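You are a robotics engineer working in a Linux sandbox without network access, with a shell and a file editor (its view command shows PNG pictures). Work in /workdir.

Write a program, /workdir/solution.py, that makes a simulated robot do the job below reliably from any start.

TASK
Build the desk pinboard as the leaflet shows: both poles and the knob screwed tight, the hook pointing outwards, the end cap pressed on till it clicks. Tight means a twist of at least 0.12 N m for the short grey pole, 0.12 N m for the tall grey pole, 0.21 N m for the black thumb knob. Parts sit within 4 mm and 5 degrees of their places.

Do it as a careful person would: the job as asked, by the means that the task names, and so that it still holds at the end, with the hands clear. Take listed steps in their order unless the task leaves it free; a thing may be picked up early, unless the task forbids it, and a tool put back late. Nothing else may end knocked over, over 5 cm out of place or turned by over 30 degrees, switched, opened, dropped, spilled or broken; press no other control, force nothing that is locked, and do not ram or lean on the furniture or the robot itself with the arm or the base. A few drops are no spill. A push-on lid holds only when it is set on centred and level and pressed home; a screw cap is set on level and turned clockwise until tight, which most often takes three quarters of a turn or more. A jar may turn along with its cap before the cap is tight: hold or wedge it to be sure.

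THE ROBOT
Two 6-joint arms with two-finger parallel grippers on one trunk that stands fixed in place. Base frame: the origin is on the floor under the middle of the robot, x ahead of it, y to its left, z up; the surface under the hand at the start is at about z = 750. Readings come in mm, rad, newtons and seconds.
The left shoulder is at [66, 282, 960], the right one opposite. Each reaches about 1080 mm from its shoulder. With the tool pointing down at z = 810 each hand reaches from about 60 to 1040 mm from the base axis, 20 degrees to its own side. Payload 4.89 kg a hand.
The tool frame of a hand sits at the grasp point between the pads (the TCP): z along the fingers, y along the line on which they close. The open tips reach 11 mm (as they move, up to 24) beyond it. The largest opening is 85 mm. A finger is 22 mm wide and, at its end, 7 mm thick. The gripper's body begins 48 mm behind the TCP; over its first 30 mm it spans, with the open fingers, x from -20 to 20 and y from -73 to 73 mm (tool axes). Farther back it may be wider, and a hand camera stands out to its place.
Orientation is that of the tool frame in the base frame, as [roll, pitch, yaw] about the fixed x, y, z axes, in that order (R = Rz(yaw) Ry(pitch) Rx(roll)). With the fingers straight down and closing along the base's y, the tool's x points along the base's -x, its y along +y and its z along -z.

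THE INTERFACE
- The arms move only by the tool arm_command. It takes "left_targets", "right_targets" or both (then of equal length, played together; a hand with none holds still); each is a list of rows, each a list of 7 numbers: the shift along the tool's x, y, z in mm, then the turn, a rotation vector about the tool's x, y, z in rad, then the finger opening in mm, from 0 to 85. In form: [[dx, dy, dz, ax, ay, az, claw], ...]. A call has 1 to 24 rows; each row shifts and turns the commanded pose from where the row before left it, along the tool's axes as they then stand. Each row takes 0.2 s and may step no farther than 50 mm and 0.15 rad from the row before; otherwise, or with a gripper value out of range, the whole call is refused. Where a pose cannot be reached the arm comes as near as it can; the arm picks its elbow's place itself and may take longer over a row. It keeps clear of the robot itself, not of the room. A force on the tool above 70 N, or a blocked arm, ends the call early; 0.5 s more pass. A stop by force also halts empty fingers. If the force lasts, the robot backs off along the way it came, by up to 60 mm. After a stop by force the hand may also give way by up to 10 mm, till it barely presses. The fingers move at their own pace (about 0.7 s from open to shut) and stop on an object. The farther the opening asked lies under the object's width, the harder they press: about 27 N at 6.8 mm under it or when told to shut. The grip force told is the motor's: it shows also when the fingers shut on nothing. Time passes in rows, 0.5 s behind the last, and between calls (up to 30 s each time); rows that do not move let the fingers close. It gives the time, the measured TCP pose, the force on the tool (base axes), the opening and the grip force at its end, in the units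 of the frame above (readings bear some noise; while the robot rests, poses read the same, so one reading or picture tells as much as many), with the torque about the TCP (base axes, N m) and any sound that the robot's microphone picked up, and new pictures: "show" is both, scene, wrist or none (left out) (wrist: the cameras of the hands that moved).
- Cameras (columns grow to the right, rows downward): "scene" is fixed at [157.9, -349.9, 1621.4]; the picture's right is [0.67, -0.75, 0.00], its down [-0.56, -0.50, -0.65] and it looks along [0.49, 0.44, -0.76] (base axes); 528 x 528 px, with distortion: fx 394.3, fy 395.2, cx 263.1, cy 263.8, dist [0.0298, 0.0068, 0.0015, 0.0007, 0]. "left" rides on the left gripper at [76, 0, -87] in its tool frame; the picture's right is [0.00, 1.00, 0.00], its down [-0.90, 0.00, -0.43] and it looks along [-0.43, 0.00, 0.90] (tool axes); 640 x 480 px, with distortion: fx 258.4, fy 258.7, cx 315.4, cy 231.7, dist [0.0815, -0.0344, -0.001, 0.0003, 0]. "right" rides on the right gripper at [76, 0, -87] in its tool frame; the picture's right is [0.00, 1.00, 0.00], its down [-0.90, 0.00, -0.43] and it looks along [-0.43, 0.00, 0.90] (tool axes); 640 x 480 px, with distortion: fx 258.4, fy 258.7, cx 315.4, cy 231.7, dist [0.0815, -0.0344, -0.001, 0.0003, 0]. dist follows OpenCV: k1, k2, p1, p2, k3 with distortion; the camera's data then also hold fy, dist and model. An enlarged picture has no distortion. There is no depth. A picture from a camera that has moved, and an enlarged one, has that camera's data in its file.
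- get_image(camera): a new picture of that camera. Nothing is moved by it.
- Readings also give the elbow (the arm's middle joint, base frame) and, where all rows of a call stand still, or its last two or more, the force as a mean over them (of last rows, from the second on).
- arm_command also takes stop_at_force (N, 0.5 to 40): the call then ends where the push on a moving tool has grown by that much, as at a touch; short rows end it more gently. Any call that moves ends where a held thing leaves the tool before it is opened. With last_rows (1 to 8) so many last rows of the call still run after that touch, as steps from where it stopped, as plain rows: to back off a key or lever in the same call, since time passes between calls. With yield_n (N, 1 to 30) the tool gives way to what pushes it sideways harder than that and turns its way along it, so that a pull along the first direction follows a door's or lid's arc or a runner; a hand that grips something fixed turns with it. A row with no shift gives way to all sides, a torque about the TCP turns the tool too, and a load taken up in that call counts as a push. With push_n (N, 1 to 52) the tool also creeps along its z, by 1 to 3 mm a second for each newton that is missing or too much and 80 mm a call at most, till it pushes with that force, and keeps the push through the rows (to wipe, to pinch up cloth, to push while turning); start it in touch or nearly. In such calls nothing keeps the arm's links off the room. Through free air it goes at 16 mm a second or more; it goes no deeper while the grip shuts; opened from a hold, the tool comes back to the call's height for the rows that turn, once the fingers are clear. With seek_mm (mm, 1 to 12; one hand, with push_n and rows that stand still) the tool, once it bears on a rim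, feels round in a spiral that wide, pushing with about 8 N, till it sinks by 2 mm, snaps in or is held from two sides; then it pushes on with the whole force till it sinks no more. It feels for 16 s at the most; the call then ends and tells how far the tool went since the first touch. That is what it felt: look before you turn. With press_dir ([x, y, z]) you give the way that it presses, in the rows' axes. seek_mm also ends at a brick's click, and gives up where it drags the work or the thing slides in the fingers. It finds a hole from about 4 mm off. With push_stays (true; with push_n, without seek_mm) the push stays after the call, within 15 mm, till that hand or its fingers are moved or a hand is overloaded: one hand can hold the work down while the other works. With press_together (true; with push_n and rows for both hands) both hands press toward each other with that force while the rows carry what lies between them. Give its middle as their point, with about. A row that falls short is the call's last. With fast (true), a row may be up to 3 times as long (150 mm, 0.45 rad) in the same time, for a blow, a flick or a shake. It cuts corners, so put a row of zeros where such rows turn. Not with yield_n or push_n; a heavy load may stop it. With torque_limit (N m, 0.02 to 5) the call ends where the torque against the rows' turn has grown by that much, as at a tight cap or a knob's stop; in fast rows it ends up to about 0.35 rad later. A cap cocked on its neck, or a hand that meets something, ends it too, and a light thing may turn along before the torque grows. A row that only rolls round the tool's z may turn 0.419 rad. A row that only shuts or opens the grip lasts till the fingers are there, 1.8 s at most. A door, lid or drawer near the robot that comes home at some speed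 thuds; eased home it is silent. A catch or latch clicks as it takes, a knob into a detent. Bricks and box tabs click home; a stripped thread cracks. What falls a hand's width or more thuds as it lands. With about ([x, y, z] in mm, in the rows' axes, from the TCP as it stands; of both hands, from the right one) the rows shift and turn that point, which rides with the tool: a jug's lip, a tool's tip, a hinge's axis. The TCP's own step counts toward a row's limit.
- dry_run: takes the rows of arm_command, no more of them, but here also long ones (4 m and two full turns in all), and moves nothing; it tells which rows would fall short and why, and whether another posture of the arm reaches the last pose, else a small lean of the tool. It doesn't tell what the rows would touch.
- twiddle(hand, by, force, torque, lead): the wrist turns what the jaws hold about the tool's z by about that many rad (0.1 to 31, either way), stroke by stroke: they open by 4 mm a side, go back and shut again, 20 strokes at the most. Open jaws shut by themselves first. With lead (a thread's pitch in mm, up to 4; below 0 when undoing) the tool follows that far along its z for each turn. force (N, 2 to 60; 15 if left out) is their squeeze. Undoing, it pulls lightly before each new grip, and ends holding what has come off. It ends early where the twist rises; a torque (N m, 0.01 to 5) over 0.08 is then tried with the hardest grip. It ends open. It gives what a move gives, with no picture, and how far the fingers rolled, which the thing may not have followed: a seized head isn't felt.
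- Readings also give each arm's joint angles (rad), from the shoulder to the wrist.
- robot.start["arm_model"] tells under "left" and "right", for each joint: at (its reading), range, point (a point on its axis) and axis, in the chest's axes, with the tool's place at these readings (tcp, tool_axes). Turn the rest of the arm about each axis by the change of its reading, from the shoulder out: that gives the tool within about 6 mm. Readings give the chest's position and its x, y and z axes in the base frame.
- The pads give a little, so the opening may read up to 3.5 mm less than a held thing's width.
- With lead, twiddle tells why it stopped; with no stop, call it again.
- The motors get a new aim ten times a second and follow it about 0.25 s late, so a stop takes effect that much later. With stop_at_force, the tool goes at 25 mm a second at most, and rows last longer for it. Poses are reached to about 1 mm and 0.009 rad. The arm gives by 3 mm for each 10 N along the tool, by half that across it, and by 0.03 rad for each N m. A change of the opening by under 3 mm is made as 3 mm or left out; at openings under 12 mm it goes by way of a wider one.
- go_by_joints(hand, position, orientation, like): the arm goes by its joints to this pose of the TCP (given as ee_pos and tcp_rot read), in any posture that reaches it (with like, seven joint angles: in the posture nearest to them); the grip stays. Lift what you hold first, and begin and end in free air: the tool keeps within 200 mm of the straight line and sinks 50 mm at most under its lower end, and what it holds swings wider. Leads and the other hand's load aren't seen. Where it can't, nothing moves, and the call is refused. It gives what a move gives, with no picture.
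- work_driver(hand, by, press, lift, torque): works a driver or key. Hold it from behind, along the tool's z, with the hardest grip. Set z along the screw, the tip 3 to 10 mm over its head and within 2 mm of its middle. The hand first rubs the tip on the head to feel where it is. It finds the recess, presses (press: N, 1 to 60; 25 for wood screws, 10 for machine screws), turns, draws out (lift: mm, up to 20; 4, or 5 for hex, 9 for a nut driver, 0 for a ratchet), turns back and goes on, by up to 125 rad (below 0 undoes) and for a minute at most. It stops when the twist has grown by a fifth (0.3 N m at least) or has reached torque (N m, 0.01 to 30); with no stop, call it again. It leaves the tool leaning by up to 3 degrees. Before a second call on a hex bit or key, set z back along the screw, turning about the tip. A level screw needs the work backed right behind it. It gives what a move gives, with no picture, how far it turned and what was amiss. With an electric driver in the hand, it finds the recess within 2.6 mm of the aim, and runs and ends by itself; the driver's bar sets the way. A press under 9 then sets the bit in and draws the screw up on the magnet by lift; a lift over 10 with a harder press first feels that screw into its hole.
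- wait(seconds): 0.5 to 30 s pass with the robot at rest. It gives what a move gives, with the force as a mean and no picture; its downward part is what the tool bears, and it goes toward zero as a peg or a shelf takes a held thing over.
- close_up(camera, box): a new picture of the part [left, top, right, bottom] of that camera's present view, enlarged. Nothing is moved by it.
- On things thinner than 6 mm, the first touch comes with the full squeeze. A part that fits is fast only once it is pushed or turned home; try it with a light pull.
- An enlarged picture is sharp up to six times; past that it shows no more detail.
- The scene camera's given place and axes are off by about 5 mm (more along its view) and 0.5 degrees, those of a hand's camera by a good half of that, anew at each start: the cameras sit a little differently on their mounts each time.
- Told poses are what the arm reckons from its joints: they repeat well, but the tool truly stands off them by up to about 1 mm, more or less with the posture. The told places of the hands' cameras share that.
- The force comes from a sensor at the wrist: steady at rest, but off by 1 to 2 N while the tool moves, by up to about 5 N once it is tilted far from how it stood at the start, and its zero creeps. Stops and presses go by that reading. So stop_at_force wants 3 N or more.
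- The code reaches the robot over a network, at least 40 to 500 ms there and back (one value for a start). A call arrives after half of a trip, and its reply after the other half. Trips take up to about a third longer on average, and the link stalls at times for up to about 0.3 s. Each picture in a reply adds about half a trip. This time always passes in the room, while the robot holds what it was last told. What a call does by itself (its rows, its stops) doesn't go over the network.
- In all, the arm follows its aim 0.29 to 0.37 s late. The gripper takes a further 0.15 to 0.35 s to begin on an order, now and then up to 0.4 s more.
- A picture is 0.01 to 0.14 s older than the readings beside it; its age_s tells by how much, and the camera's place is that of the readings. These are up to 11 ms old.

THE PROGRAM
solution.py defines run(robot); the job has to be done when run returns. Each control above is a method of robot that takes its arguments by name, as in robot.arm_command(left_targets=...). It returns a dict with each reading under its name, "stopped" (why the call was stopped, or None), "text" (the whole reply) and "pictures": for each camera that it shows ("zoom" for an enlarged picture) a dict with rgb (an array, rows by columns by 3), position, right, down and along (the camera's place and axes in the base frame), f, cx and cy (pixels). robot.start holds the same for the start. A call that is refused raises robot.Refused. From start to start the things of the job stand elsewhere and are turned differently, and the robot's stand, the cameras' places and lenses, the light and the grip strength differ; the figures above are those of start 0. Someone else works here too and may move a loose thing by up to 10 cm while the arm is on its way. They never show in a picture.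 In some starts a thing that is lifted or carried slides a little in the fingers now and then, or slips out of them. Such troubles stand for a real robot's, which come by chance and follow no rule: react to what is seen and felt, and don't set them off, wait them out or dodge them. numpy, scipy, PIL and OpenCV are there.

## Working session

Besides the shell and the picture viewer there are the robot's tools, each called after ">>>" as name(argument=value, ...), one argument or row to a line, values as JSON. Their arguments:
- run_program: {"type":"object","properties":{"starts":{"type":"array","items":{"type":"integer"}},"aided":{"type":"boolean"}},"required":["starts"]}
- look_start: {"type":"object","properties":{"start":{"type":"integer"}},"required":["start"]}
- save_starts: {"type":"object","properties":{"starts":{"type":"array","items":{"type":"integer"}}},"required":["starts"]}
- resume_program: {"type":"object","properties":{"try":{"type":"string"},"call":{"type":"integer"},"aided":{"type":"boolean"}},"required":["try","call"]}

Start 0 reads:
t: 0.0
left_ee_pos: [575.2, 307.6, 1113.7]
left_tcp_rot: [-3.141, 0.0, 3.141]
left_ft_force: [0.0, 0.0, 0.0]
left_ft_torque: [0.0, 0.0, 0.0]
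left_gripper_width: 85.0
left_gripper_force: 0.0
left_joint angles: [-0.042, 0.045, 0.0, 1.6, 1.646, 1.571, -0.042]
left_elbow: [78.9, 413.9, 1385.1]
right_ee_pos: [658.6, -239.6, 1082.3]
right_tcp_rot: [-3.14, 0.0, 3.141]
right_ft_force: [0.0, 0.0, 0.0]
right_ft_torque: [0.0, 0.0, 0.0]
right_gripper_width: 85.0
right_gripper_force: 0.1
right_joint angles: [0.077, 0.288, 0.0, 1.393, 1.681, 1.573, 0.077]
right_elbow: [180.0, -404.2, 1367.0]
chest position: [-0.1, 0.0, 960.1]
chest axes: [[1.0, -0.0002, 0.0], [0.0002, 1.0, 0.0], [0.0, 0.0, 1.0]]
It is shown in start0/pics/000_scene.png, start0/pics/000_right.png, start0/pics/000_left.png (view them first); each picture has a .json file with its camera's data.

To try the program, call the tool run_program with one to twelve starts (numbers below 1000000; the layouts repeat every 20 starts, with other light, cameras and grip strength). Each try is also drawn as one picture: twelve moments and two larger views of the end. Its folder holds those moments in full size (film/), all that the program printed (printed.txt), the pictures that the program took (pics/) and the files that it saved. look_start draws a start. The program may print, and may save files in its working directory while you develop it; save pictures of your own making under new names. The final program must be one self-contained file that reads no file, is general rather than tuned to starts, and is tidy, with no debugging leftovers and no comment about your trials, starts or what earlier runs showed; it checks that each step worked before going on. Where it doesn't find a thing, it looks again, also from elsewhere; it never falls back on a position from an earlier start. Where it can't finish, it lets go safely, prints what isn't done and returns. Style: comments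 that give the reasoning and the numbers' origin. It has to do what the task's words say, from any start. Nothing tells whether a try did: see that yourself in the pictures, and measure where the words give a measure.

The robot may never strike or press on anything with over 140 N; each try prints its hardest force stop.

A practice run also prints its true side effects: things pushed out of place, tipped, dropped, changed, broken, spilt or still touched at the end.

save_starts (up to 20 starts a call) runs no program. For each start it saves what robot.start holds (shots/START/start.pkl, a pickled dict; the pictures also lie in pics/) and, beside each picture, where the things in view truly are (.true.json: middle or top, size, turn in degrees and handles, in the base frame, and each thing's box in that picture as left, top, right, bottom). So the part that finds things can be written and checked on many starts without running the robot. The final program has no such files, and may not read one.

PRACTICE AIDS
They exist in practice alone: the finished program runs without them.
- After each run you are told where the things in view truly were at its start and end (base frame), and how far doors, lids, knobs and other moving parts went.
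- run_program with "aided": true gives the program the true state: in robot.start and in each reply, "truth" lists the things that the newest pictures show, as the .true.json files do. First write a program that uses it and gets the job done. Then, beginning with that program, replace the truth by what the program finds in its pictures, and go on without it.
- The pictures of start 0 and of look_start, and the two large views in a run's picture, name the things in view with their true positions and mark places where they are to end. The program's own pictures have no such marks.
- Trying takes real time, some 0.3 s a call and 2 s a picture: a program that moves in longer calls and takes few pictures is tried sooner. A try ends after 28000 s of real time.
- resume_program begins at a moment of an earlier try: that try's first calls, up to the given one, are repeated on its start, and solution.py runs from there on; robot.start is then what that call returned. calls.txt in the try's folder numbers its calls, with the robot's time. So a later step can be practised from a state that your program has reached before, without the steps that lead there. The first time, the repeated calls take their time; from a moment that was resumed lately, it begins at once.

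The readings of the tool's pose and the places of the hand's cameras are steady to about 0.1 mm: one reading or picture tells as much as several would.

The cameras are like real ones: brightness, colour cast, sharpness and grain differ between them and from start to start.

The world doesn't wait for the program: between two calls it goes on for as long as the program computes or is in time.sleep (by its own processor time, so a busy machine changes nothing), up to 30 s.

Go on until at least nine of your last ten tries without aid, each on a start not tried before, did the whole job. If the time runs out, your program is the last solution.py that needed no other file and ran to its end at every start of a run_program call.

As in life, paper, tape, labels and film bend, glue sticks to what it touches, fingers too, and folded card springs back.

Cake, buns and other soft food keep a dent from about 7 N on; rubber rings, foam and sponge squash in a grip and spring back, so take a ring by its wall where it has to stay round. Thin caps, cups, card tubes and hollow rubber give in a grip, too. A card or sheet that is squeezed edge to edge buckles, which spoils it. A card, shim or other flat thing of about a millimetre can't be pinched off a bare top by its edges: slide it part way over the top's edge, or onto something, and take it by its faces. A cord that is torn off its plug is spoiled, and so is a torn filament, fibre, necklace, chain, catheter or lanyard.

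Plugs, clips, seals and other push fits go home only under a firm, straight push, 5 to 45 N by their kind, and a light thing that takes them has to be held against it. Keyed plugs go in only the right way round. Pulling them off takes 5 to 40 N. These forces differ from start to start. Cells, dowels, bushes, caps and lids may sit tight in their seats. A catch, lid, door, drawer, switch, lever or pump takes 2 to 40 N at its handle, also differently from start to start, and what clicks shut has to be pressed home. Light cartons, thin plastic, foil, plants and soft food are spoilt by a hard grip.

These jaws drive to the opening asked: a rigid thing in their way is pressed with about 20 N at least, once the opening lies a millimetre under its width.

```bash
cd /workdir; ls -laR . | head -50; cat start0/pics/*.json; nproc; free -g; python3 -c "import cv2,scipy,numpy;print(cv2.__version__,scipy.__version__,numpy.__version__)"
```

```text
.:
total 16
drwxr-xr-x  4 agent agent 4096 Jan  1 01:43 .
drwxr-xr-x 22 root  root  4096 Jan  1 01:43 ..
drwxr-xr-x  2 agent agent 4096 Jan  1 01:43 pics
drwxr-xr-x  3 agent agent 4096 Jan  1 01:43 start0

./pics:
total 8
drwxr-xr-x 2 agent agent 4096 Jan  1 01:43 .
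drwxr-xr-x 4 agent agent 4096 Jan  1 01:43 ..

./start0:
total 12
drwxr-xr-x 3 agent agent 4096 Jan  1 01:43 .
drwxr-xr-x 4 agent agent 4096 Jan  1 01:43 ..
drwxr-xr-x 2 agent agent 4096 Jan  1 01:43 pics

./start0/pics:
total 1080
drwxr-xr-x 2 agent agent   4096 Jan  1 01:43 .
drwxr-xr-x 3 agent agent   4096 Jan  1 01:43 ..
-rw-r--r-- 1 agent agent    272 Jan  1  1970 000_left.json
-rw-r--r-- 1 agent agent 318346 Jan  1  1970 000_left.png
-rw-r--r-- 1 agent agent    273 Jan  1  1970 000_right.json
-rw-r--r-- 1 agent agent 390671 Jan  1  1970 000_right.png
-rw-r--r-- 1 agent agent    274 Jan  1  1970 000_scene.json
-rw-r--r-- 1 agent agent 372406 Jan  1  1970 000_scene.png
{"position": [499.0, 306.7, 1200.5], "right": [0.0011, 1.0, -0.0001], "down": [0.9023, -0.0009, 0.4312], "along": [0.4312, -0.0006, -0.9023], "f": 258.4, "cx": 315.4, "cy": 231.7, "fy": 258.7, "dist": [0.0815, -0.0344, -0.001, 0.0003, 0], "model": "radial", "age_s": 0.05}{"position": [581.6, -239.4, 1169.0], "right": [0.001, 1.0, -0.0007], "down": [0.9023, -0.0005, 0.4311], "along": [0.4311, -0.0011, -0.9023], "f": 258.4, "cx": 315.4, "cy": 231.7, "fy": 258.7, "dist": [0.0815, -0.0344, -0.001, 0.0003, 0], "model": "radial", "age_s": 0.032}{"position": [157.9, -349.9, 1621.4], "right": [0.6665, -0.7455, 0.0], "down": [-0.5645, -0.5047, -0.6531], "along": [0.4869, 0.4353, -0.7572], "f": 394.3, "cx": 263.1, "cy": 263.8, "fy": 395.2, "dist": [0.0298, 0.0068, 0.0015, 0.0007, 0], "model": "radial", "age_s": 0.034}2
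               total        used        free      shared  buff/cache   available
Mem:               3           0           3           0           0           3
Swap:              0           0           0
4.12.0 1.16.1 2.3.5
```

View /workdir/start0/pics/000_scene.png

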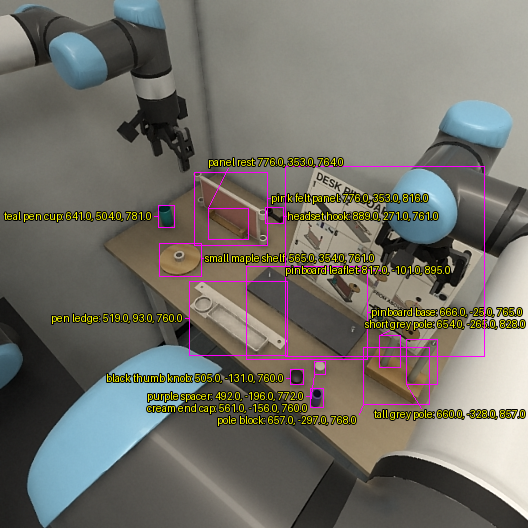

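View /workdir/start0/pics/000_right.png

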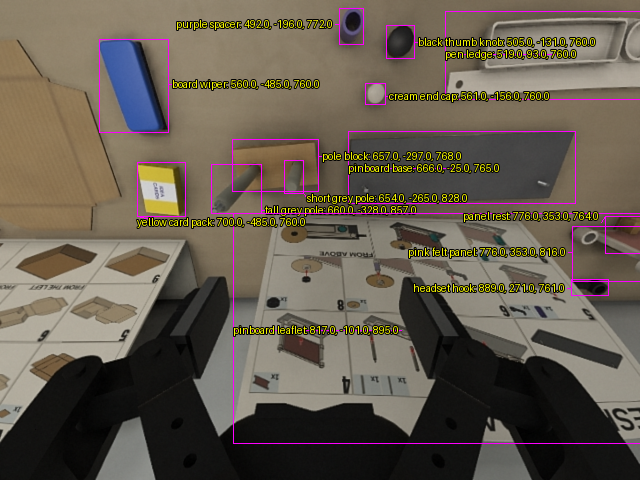

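View /workdir/start0/pics/000_left.png

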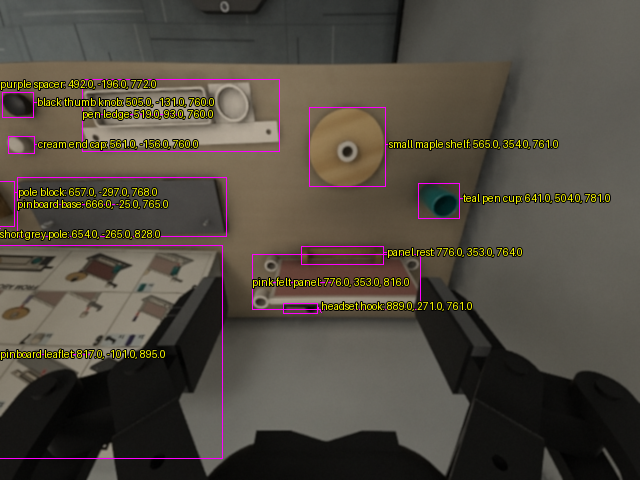

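>>> save_starts(
  starts=[0,1,2,3,4,5,6,7,8,9,10,11,12,13,14,15,16,17,18,19],
)

```text
shots/0: start.pkl, pics/000_scene.true.json, pics/000_right.true.json, pics/000_left.true.json
shots/1: start.pkl, pics/000_scene.true.json, pics/000_right.true.json, pics/000_left.true.json
shots/2: start.pkl, pics/000_scene.true.json, pics/000_right.true.json, pics/000_left.true.json
shots/3: start.pkl, pics/000_scene.true.json, pics/000_right.true.json, pics/000_left.true.json
shots/4: start.pkl, pics/000_scene.true.json, pics/000_right.true.json, pics/000_left.true.json
shots/5: start.pkl, pics/000_scene.true.json, pics/000_right.true.json, pics/000_left.true.json
shots/6: start.pkl, pics/000_scene.true.json, pics/000_right.true.json, pics/000_left.true.json
shots/7: start.pkl, pics/000_scene.true.json, pics/000_right.true.json, pics/000_left.true.json
shots/8: start.pkl, pics/000_scene.true.json, pics/000_right.true.json, pics/000_left.true.json
shots/9: start.pkl, pics/000_scene.true.json, pics/000_right.true.json, pics/000_left.true.json
shots/10: start.pkl, pics/000_scene.true.json, pics/000_right.true.json, pics/000_left.true.json
shots/11: start.pkl, pics/000_scene.true.json, pics/000_right.true.json, pics/000_left.true.json
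shots/12: start.pkl, pics/000_scene.true.json, pics/000_right.true.json, pics/000_left.true.json
shots/13: start.pkl, pics/000_scene.true.json, pics/000_right.true.json, pics/000_left.true.json
shots/14: start.pkl, pics/000_scene.true.json, pics/000_right.true.json, pics/000_left.true.json
shots/15: start.pkl, pics/000_scene.true.json, pics/000_right.true.json, pics/000_left.true.json
shots/16: start.pkl, pics/000_scene.true.json, pics/000_right.true.json, pics/000_left.true.json
shots/17: start.pkl, pics/000_scene.true.json, pics/000_right.true.json, pics/000_left.true.json
shots/18: start.pkl, pics/000_scene.true.json, pics/000_right.true.json, pics/000_left.true.json
shots/19: start.pkl, pics/000_scene.true.json, pics/000_right.true.json, pics/000_left.true.json
```

```bash
cd /workdir; ls shots/0/pics; cat shots/0/pics/000_scene.true.json; python3 -c "
import pickle
s=pickle.load(open('shots/0/start.pkl','rb'))
for k,v in s.items():
    if k=='pictures':
        for c,p in v.items(): print(c,{a:(b if a!='rgb' else b.shape) for a,b in p.items()})
    else: print(k,':',v)
"
```

```text
000_left.json
000_left.png
000_left.true.json
000_right.json
000_right.png
000_right.true.json
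000_scene.json
000_scene.png
000_scene.true.json
{"time_s": 0.0, "things": [{"name": "pinboard base", "centre": [666.0, -25.0, 765.0], "size": [320.0, 100.0, 31.0], "yaw": -89.0, "tilt": 0, "foot_top_z": [750.0, 781.0], "box": [246, 266, 367, 359]}, {"name": "pen ledge", "centre": [519.0, 93.0, 760.0], "size": [300.0, 82.0, 20.0], "yaw": -87.0, "tilt": 0, "foot_top_z": [750.0, 770.0], "box": [189, 281, 287, 355]}, {"name": "pink felt panel", "centre": [776.0, 353.0, 816.0], "size": [295.0, 25.0, 120.0], "yaw": -89.0, "tilt": 0, "foot_top_z": [756.0, 876.0], "box": [194, 172, 267, 245]}, {"name": "headset hook", "centre": [889.0, 271.0, 761.0], "size": [74.0, 27.0, 22.0], "yaw": 86.0, "tilt": 0, "foot_top_z": [750.0, 772.0], "box": [265, 207, 283, 223]}, {"name": "purple spacer", "centre": [492.0, -196.0, 772.0], "size": [24.0, 24.0, 45.0], "yaw": 110.0, "tilt": 0, "foot_top_z": [750.0, 795.0], "box": [310, 388, 323, 407]}, {"name": "small maple shelf", "centre": [565.0, 354.0, 761.0], "size": [120.0, 120.0, 23.0], "yaw": -70.0, "tilt": 0, "foot_top_z": [750.0, 773.0], "box": [159, 243, 201, 276]}, {"name": "teal pen cup", "centre": [641.0, 504.0, 781.0], "size": [40.0, 40.0, 62.0], "yaw": -143.0, "tilt": 0, "foot_top_z": [750.0, 812.0], "box": [158, 205, 174, 227]}, {"name": "short grey pole", "centre": [654.0, -265.0, 828.0], "size": [16.0, 16.0, 145.0], "yaw": -85.0, "tilt": 0, "foot_top_z": [756.0, 901.0], "box": [379, 335, 400, 367]}, {"name": "tall grey pole", "centre": [660.0, -328.0, 857.0], "size": [16.0, 16.0, 202.0], "yaw": -85.0, "tilt": 0, "foot_top_z": [756.0, 957.0], "box": [406, 339, 437, 384]}, {"name": "cream end cap", "centre": [561.0, -156.0, 760.0], "size": [24.0, 24.0, 20.0], "yaw": -77.0, "tilt": 0, "foot_top_z": [750.0, 770.0], "box": [314, 361, 325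, 374]}, {"name": "black thumb knob", "centre": [505.0, -131.0, 760.0], "size": [32.0, 32.0, 21.0], "yaw": 168.0, "tilt": 0, "foot_top_z": [750.0, 771.0], "box": [290, 369, 303, 384]}, {"name": "pinboard leaflet", "centre": [817.0, -101.0, 895.0], "size": [420.0, 136.0, 290.0], "yaw": -92.0, "tilt": 0, "foot_top_z": [750.0, 1040.0], "box": [285, 166, 484, 356]}, {"name": "pole block", "centre": [657.0, -297.0, 768.0], "size": [120.0, 60.0, 36.0], "yaw": -85.0, "tilt": 0, "foot_top_z": [750.0, 786.0], "box": [363, 347, 429, 404]}, {"name": "yellow card pack", "centre": [700.0, -485.0, 760.0], "size": [76.0, 51.0, 20.0], "yaw": -6.0, "tilt": 0, "foot_top_z": [750.0, 770.0]}, {"name": "panel rest", "centre": [776.0, 353.0, 764.0], "size": [152.0, 56.0, 28.0], "yaw": -89.0, "tilt": 0, "foot_top_z": [750.0, 778.0], "box": [208, 208, 248, 239]}, {"name": "board wiper", "centre": [560.0, -485.0, 760.0], "size": [105.0, 45.0, 21.0], "yaw": 4.0, "tilt": 0, "foot_top_z": [750.0, 771.0]}]}stopped : None
text : t: 0.0
left_ee_pos: [575.2, 307.6, 1113.7]
left_tcp_rot: [-3.141, 0.0, 3.141]
left_ft_force: [0.0, 0.0, 0.0]
left_ft_torque: [0.0, 0.0, 0.0]
left_gripper_width: 85.0
left_gripper_force: 0.0
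left_joint angles: [-0.042, 0.045, 0.0, 1.6, 1.646, 1.571, -0.042]
left_elbow: [78.9, 413.9, 1385.1]
right_ee_pos: [658.6, -239.6, 1082.3]
right_tcp_rot: [-3.14, 0.0, 3.141]
right_ft_force: [0.0, 0.0, 0.0]
right_ft_torque: [0.0, 0.0, 0.0]
right_gripper_width: 85.0
right_gripper_force: 0.1
right_joint angles: [0.077, 0.288, 0.0, 1.393, 1.681, 1.573, 0.077]
right_elbow: [180.0, -404.2, 1367.0]
chest position: [-0.1, 0.0, 960.1]
chest axes: [[1.0, -0.0002, 0.0], [0.0002, 1.0, 0.0], [0.0, 0.0, 1.0]]
t : 0.0
left_ee_pos : [575.2, 307.6, 1113.7]
left_tcp_rot : [-3.141, 0.0, 3.141]
left_ft_force : [0.0, 0.0, 0.0]
left_ft_torque : [0.0, 0.0, 0.0]
left_gripper_width : 85.0
left_gripper_force : 0.0
left_joint angles : [-0.042, 0.045, 0.0, 1.6, 1.646, 1.571, -0.042]
left_elbow : [78.9, 413.9, 1385.1]
right_ee_pos : [658.6, -239.6, 1082.3]
right_tcp_rot : [-3.14, 0.0, 3.141]
right_ft_force : [0.0, 0.0, 0.0]
right_ft_torque : [0.0, 0.0, 0.0]
right_gripper_width : 85.0
right_gripper_force : 0.1
right_joint angles : [0.077, 0.288, 0.0, 1.393, 1.681, 1.573, 0.077]
right_elbow : [180.0, -404.2, 1367.0]
chest position : [-0.1, 0.0, 960.1]
chest axes : [[1.0, -0.0002, 0.0], [0.0002, 1.0, 0.0], [0.0, 0.0, 1.0]]
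scene {'position': array([ 157.9, -349.9, 1621.4]), 'right': array([ 0.6665, -0.7455,  0.    ]), 'down': array([-0.5645, -0.5047, -0.6531]), 'along': array([ 0.4869,  0.4353, -0.7572]), 'f': 394.3, 'cx': 263.1, 'cy': 263.8, 'fy': 395.2, 'dist': array([0.0298, 0.0068, 0.0015, 0.0007, 0.    ]), 'model': 'radial', 'age_s': 0.034, 'rgb': (528, 528, 3)}
right {'position': array([ 581.6, -239.4, 1169. ]), 'right': array([ 1.e-03,  1.e+00, -7.e-04]), 'down': array([ 9.023e-01, -5.000e-04,  4.311e-01]), 'along': array([ 0.4311, -0.0011, -0.9023]), 'f': 258.4, 'cx': 315.4, 'cy': 231.7, 'fy': 258.7, 'dist': array([ 0.0815, -0.0344, -0.001 ,  0.0003,  0.    ]), 'model': 'radial', 'age_s': 0.032, 'rgb': (480, 640, 3)}
left {'position': array([ 499. ,  306.7, 1200.5]), 'right': array([ 1.1e-03,  1.0e+00, -1.0e-04]), 'down': array([ 9.023e-01, -9.000e-04,  4.312e-01]), 'along': array([ 4.312e-01, -6.000e-04, -9.023e-01]), 'f': 258.4, 'cx': 315.4, 'cy': 231.7, 'fy': 258.7, 'dist': array([ 0.0815, -0.0344, -0.001 ,  0.0003,  0.    ]), 'model': 'radial', 'age_s': 0.05, 'rgb': (480, 640, 3)}
arm_model : {'left': {'at': [-0.04259, 0.04451, 0.0, 1.60029, 1.64515, 1.57045, -0.04259], 'range': [[-2.96706, 2.96706], [-1.65806, 1.95477], [0.0, 0.0], [0.03491, 2.86234], [-1.15192, 4.76475], [-2.96706, 2.96706], [-3.05433, 3.05433]], 'point': [[60.0, 420.0, 0.0], [65.9, 282.1, 0.0], [65.9, 282.1, 0.0], [79.2, 413.8, 424.6], [469.8, 430.5, 395.6], [475.2, 303.6, 395.6], [575.1, 307.8, 295.6]], 'axis': [[0.0, 0.0, -1.0], [-0.0427, 0.9991, 0.0], [0.0, 0.0, 0.0], [-0.0427, 0.9991, 0.0], [0.0427, -0.9991, 0.0], [0.9991, 0.0427, 0.0003], [-0.0003, 0.0003, 1.0]], 'slides': [False, False, False, False, False, False, False], 'tcp': [575.2, 307.8, 153.5], 'tool_axes': [[-1.0, -0.0001, -0.0003], [-0.0001, 1.0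, -0.0003], [0.0003, -0.0003, -1.0]]}, 'right': {'at': [0.07732, 0.28885, 0.0, 1.39225, 1.6811, 1.57167, 0.07732], 'range': [[-2.96706, 2.96706], [-1.65806, 1.95477], [0.0, 0.0], [0.03491, 2.86234], [-1.15192, 4.76475], [-2.96706, 2.96706], [-3.05433, 3.05433]], 'point': [[60.0, -420.0, 0.0], [49.4, -282.4, 0.0], [49.4, -282.4, 0.0], [180.1, -403.7, 407.4], [568.6, -373.6, 364.3], [558.8, -247.0, 364.3], [658.5, -239.4, 264.3]], 'axis': [[0.0, 0.0, 1.0], [-0.0772, 0.997, 0.0], [0.0, 0.0, 0.0], [-0.0772, 0.997, 0.0], [0.0772, -0.997, 0.0], [-0.997, -0.0772, -0.0001], [0.0002, -0.0009, -1.0]], 'slides': [False, False, False, False, False, False, False], 'tcp': [658.5, -239.5, 122.3], 'tool_axes': [[-1.0, 0.0001, -0.0002], [0.0001, 1.0, -0.0009], [0.0002, -0.0009, -1.0]]}}
```

```bash
cd /workdir; python3 -c "
import pickle,numpy as np
from PIL import Image
for g in range(2):
  for cam in ['scene']:
    ims=[pickle.load(open(f'shots/{i}/start.pkl','rb'))['pictures'][cam]['rgb'] for i in range(g*10,g*10+10)]
    ims+= [np.zeros_like(ims[0])]*2
    Image.fromarray(np.vstack([np.hstack(ims[r*4:r*4+4]) for r in range(3)])).save(f'pics/m_{cam}{g}.png')
"
```

```text
(no output)
```

View /workdir/pics/m_scene0.png

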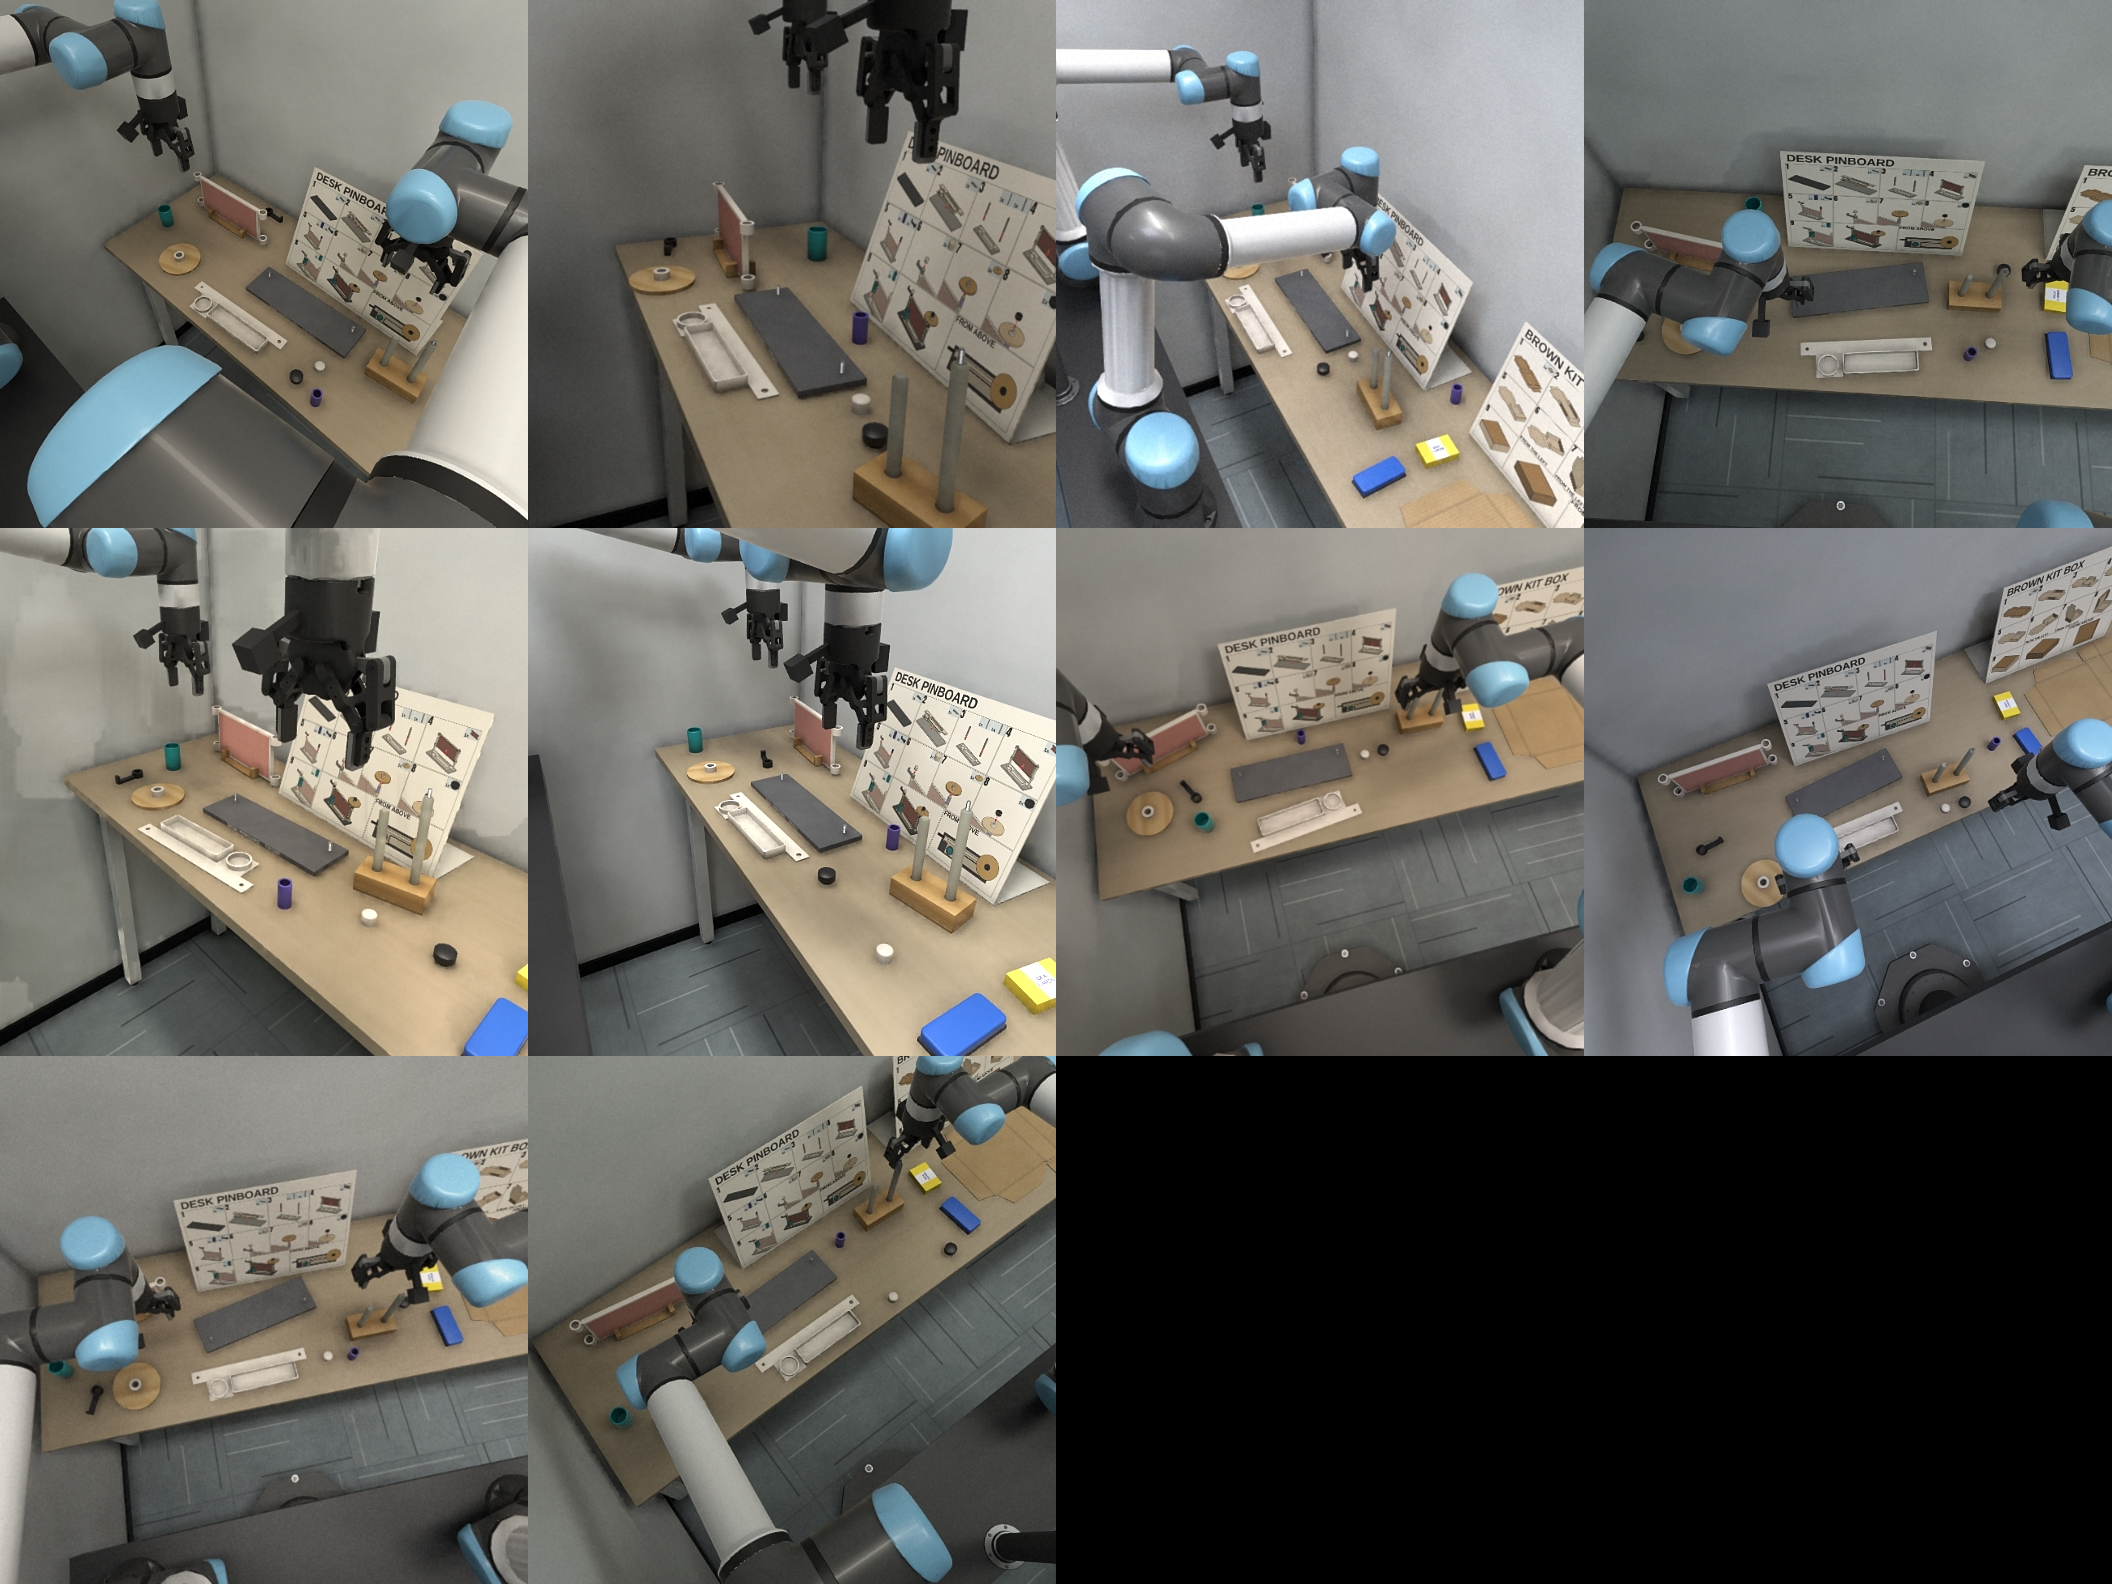

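View /workdir/pics/m_scene1.png

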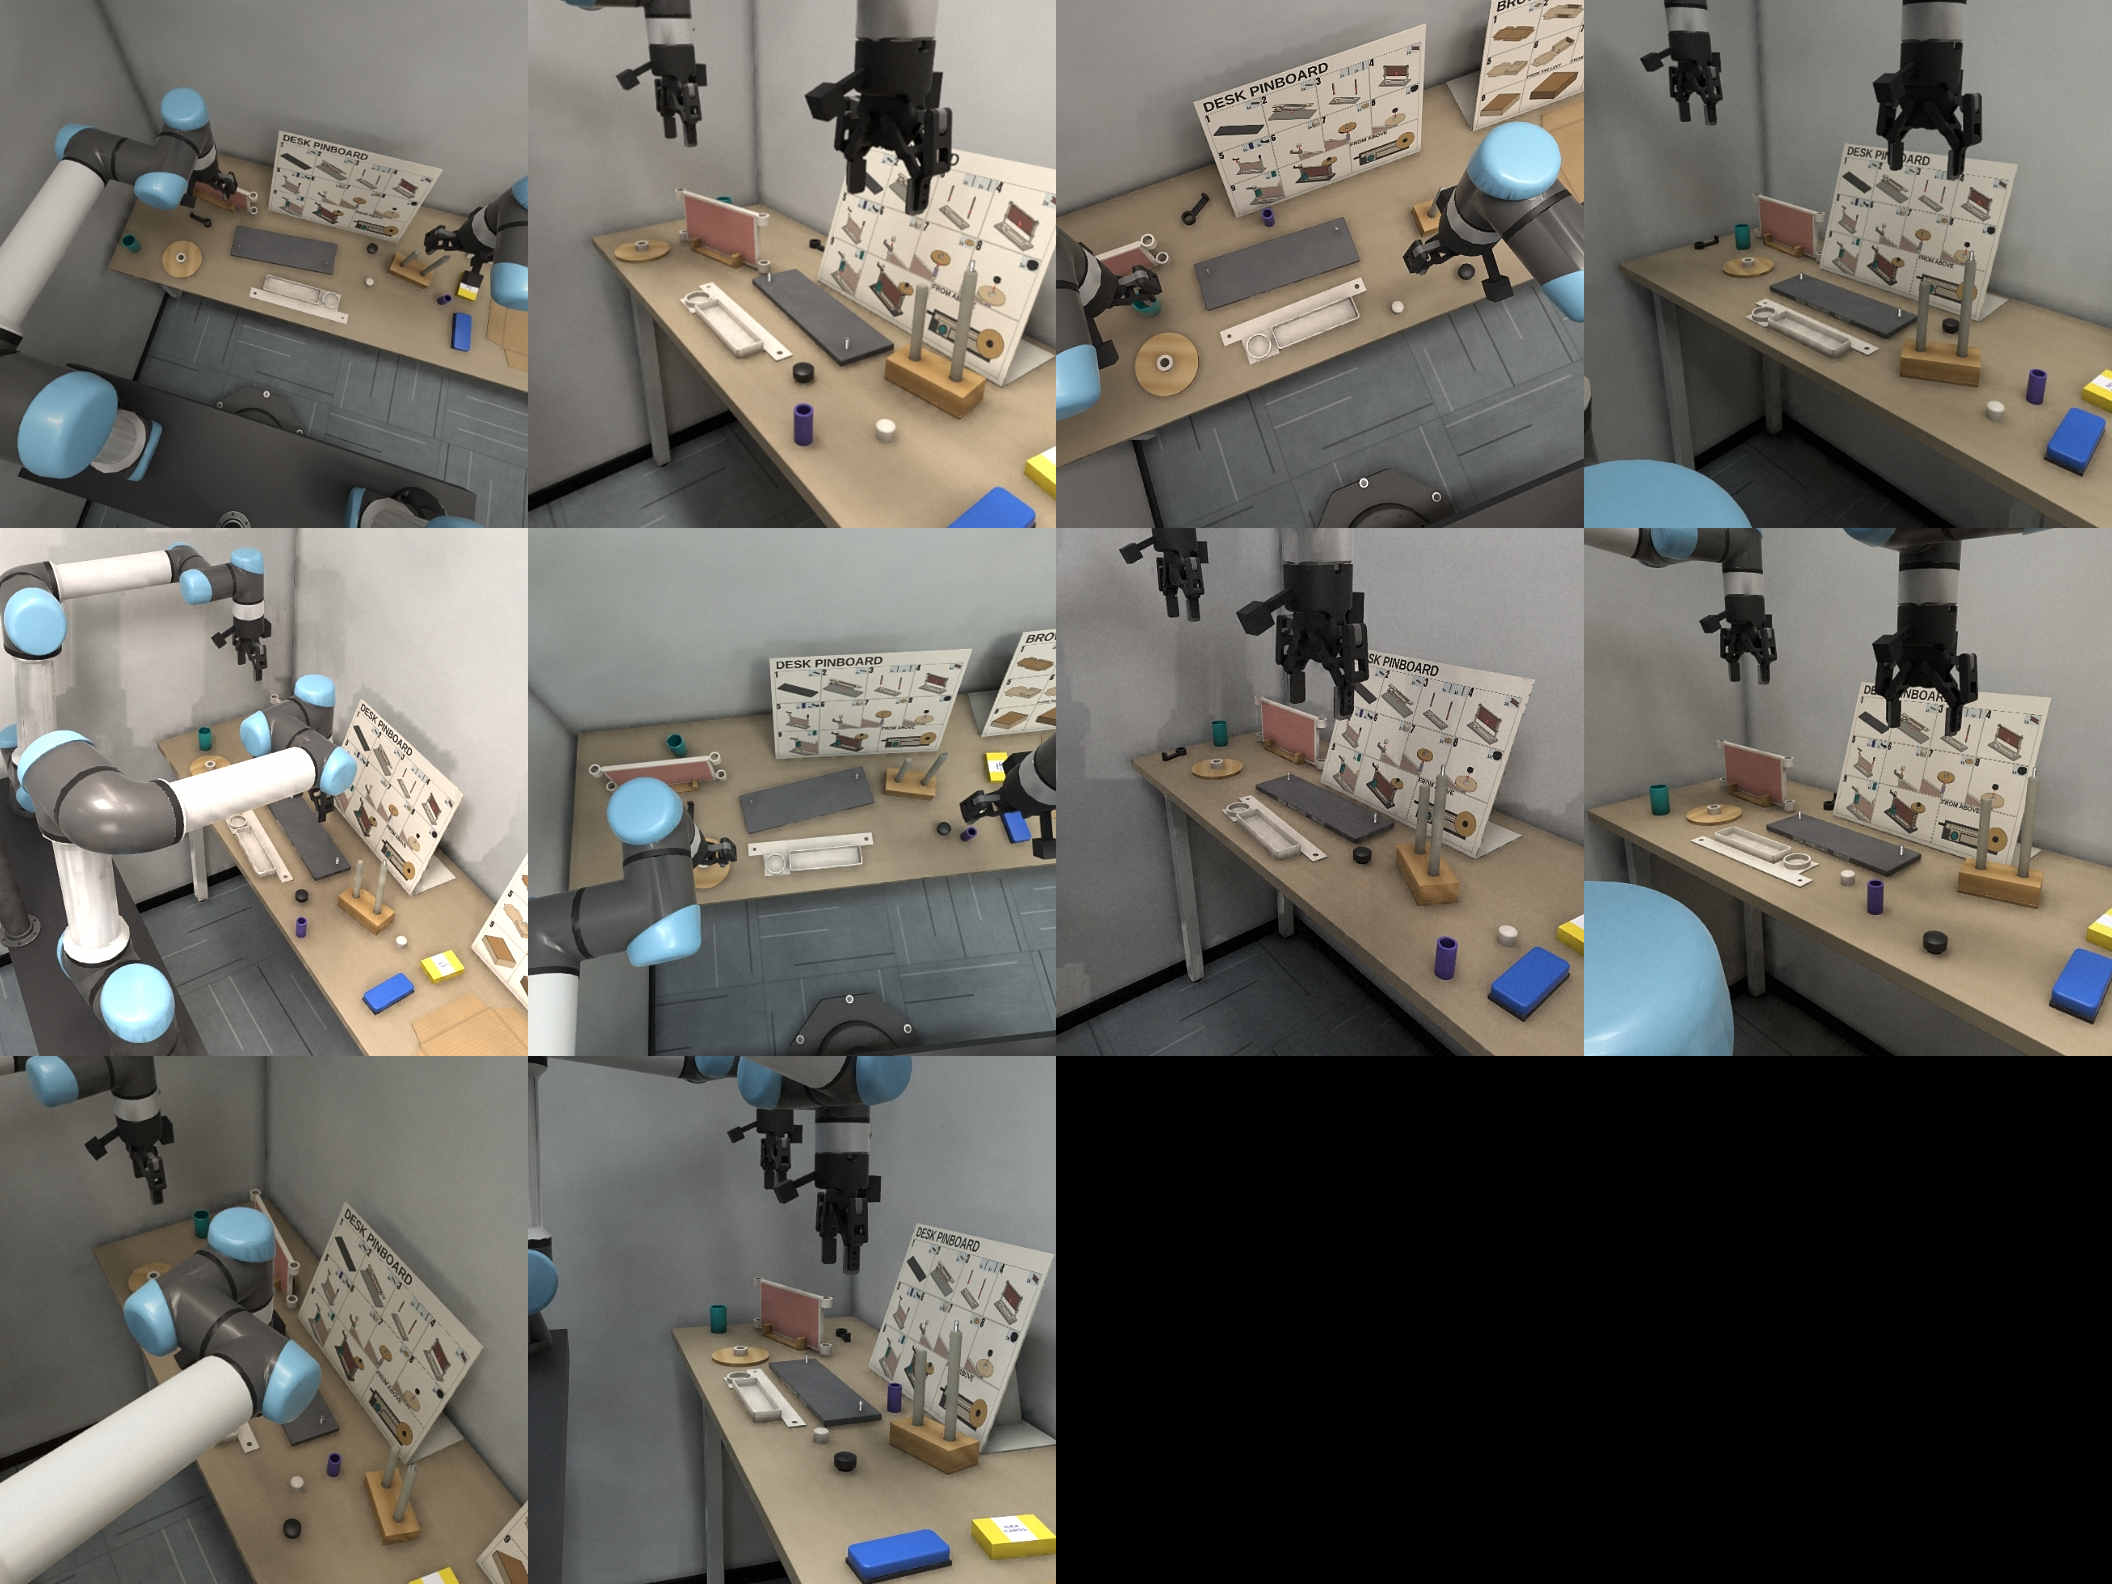

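```bash
cd /workdir; cat > tab.py <<'E'
import json,pickle,glob,numpy as np
T={}
for i in range(20):
    d={}
    for c in ['scene','left','right']:
        for t in json.load(open(f'shots/{i}/pics/000_{c}.true.json'))['things']:
            d[t['name']]=t
    T[i]=d
names=sorted({n for d in T.values() for n in d})
for n in names:
    print(n, {tuple(T[i][n]['size']) for i in T if n in T[i]})
    print('   ',' '.join(f"{i}:({T[i][n]['centre'][0]:.0f},{T[i][n]['centre'][1]:.0f},{T[i][n]['centre'][2]:.0f},{T[i][n]['yaw']:.0f})" if n in T[i] else f'{i}:--' for i in T))
    print('   keys',{k for i in T if n in T[i] for k in T[i][n]})
for i in range(20):
    s=pickle.load(open(f'shots/{i}/start.pkl','rb'))
    print(i,s['left_ee_pos'],s['left_tcp_rot'],s['right_ee_pos'],s['right_tcp_rot'],s['chest position'],[ (round(s['pictures'][c]['f']),s['pictures'][c]['rgb'].shape[:2]) for c in ['scene','left','right']])
E
python3 tab.py
```

```text
black thumb knob {(32.0, 32.0, 21.0)}
    0:(505,-131,760,168) 1:(547,-110,760,5) 2:(489,-167,760,169) 3:(756,-368,760,64) 4:(727,-274,760,68) 5:(570,-160,760,-142) 6:(714,-212,760,-16) 7:(586,-230,760,89) 8:(596,-345,760,98) 9:(501,-397,760,160) 10:(737,-188,760,82) 11:(557,-175,760,-45) 12:(559,-316,760,68) 13:(764,-156,760,0) 14:(530,-173,760,81) 15:(608,-214,760,-19) 16:(690,-53,760,-19) 17:(513,-317,760,-147) 18:(593,-190,760,170) 19:(537,-156,760,-22)
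   keys {'tilt', 'yaw', 'box', 'size', 'name', 'foot_top_z', 'centre'}
board wiper {(105.0, 45.0, 21.0)}
    0:(560,-485,760,4) 1:(460,-385,760,4) 2:(460,-485,760,4) 3:(560,-485,760,4) 4:(660,-385,760,4) 5:(560,-485,760,4) 6:(610,-485,760,4) 7:(660,-485,760,4) 8:(510,-435,760,4) 9:(560,-485,760,4) 10:(560,-485,760,4) 11:(560,-485,760,4) 12:-- 13:(610,-435,760,4) 14:(560,-485,760,4) 15:(610,-385,760,4) 16:(660,-385,760,4) 17:(560,-485,760,4) 18:(610,-385,760,4) 19:(510,-385,760,4)
   keys {'tilt', 'yaw', 'box', 'size', 'name', 'foot_top_z', 'centre'}Traceback (most recent call last):
  File "/workdir/tab.py", line 11, in <module>
    print(n, {tuple(T[i][n]['size']) for i in T if n in T[i]})
                    ~~~~~~~^^^^^^^^
KeyError: 'size'
```

```bash
cd /workdir; sed -i "s/tuple(T\[i\]\[n\]\['size'\])/tuple(T[i][n].get('size',()))/" tab.py; python3 - <<'E'
import re
s=open('tab.py').read()
s=s.replace("for n in names:\n","for n in names:\n    if any('centre' not in T[i][n] for i in T if n in T[i]):\n        print(n,[T[i][n] for i in T if n in T[i]][:2]); continue\n")
s=s.replace("    print('   keys',{k for i in T if n in T[i] for k in T[i][n]})\n","")
open('tab.py','w').write(s)
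E
python3 tab.py
```

```text
black thumb knob {(32.0, 32.0, 21.0)}
    0:(505,-131,760,168) 1:(547,-110,760,5) 2:(489,-167,760,169) 3:(756,-368,760,64) 4:(727,-274,760,68) 5:(570,-160,760,-142) 6:(714,-212,760,-16) 7:(586,-230,760,89) 8:(596,-345,760,98) 9:(501,-397,760,160) 10:(737,-188,760,82) 11:(557,-175,760,-45) 12:(559,-316,760,68) 13:(764,-156,760,0) 14:(530,-173,760,81) 15:(608,-214,760,-19) 16:(690,-53,760,-19) 17:(513,-317,760,-147) 18:(593,-190,760,170) 19:(537,-156,760,-22)
board wiper {(105.0, 45.0, 21.0)}
    0:(560,-485,760,4) 1:(460,-385,760,4) 2:(460,-485,760,4) 3:(560,-485,760,4) 4:(660,-385,760,4) 5:(560,-485,760,4) 6:(610,-485,760,4) 7:(660,-485,760,4) 8:(510,-435,760,4) 9:(560,-485,760,4) 10:(560,-485,760,4) 11:(560,-485,760,4) 12:-- 13:(610,-435,760,4) 14:(560,-485,760,4) 15:(610,-385,760,4) 16:(660,-385,760,4) 17:(560,-485,760,4) 18:(610,-385,760,4) 19:(510,-385,760,4)
brown kit box lid flap {()}Traceback (most recent call last):
  File "/workdir/tab.py", line 14, in <module>
    print('   ',' '.join(f"{i}:({T[i][n]['centre'][0]:.0f},{T[i][n]['centre'][1]:.0f},{T[i][n]['centre'][2]:.0f},{T[i][n]['yaw']:.0f})" if n in T[i] else f'{i}:--' for i in T))
                ~~~~~~~~^^^^^^^^^^^^^^^^^^^^^^^^^^^^^^^^^^^^^^^^^^^^^^^^^^^^^^^^^^^^^^^^^^^^^^^^^^^^^^^^^^^^^^^^^^^^^^^^^^^^^^^^^^^^^^^^^^^^^^^^^^^^^^^^^^^^^^^^^^^^^^^^^^^^^^^
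  File "/workdir/tab.py", line 14, in <genexpr>
    print('   ',' '.join(f"{i}:({T[i][n]['centre'][0]:.0f},{T[i][n]['centre'][1]:.0f},{T[i][n]['centre'][2]:.0f},{T[i][n]['yaw']:.0f})" if n in T[i] else f'{i}:--' for i in T))
                                                                                                                  ~~~~~~~^^^^^^^
KeyError: 'yaw'
```

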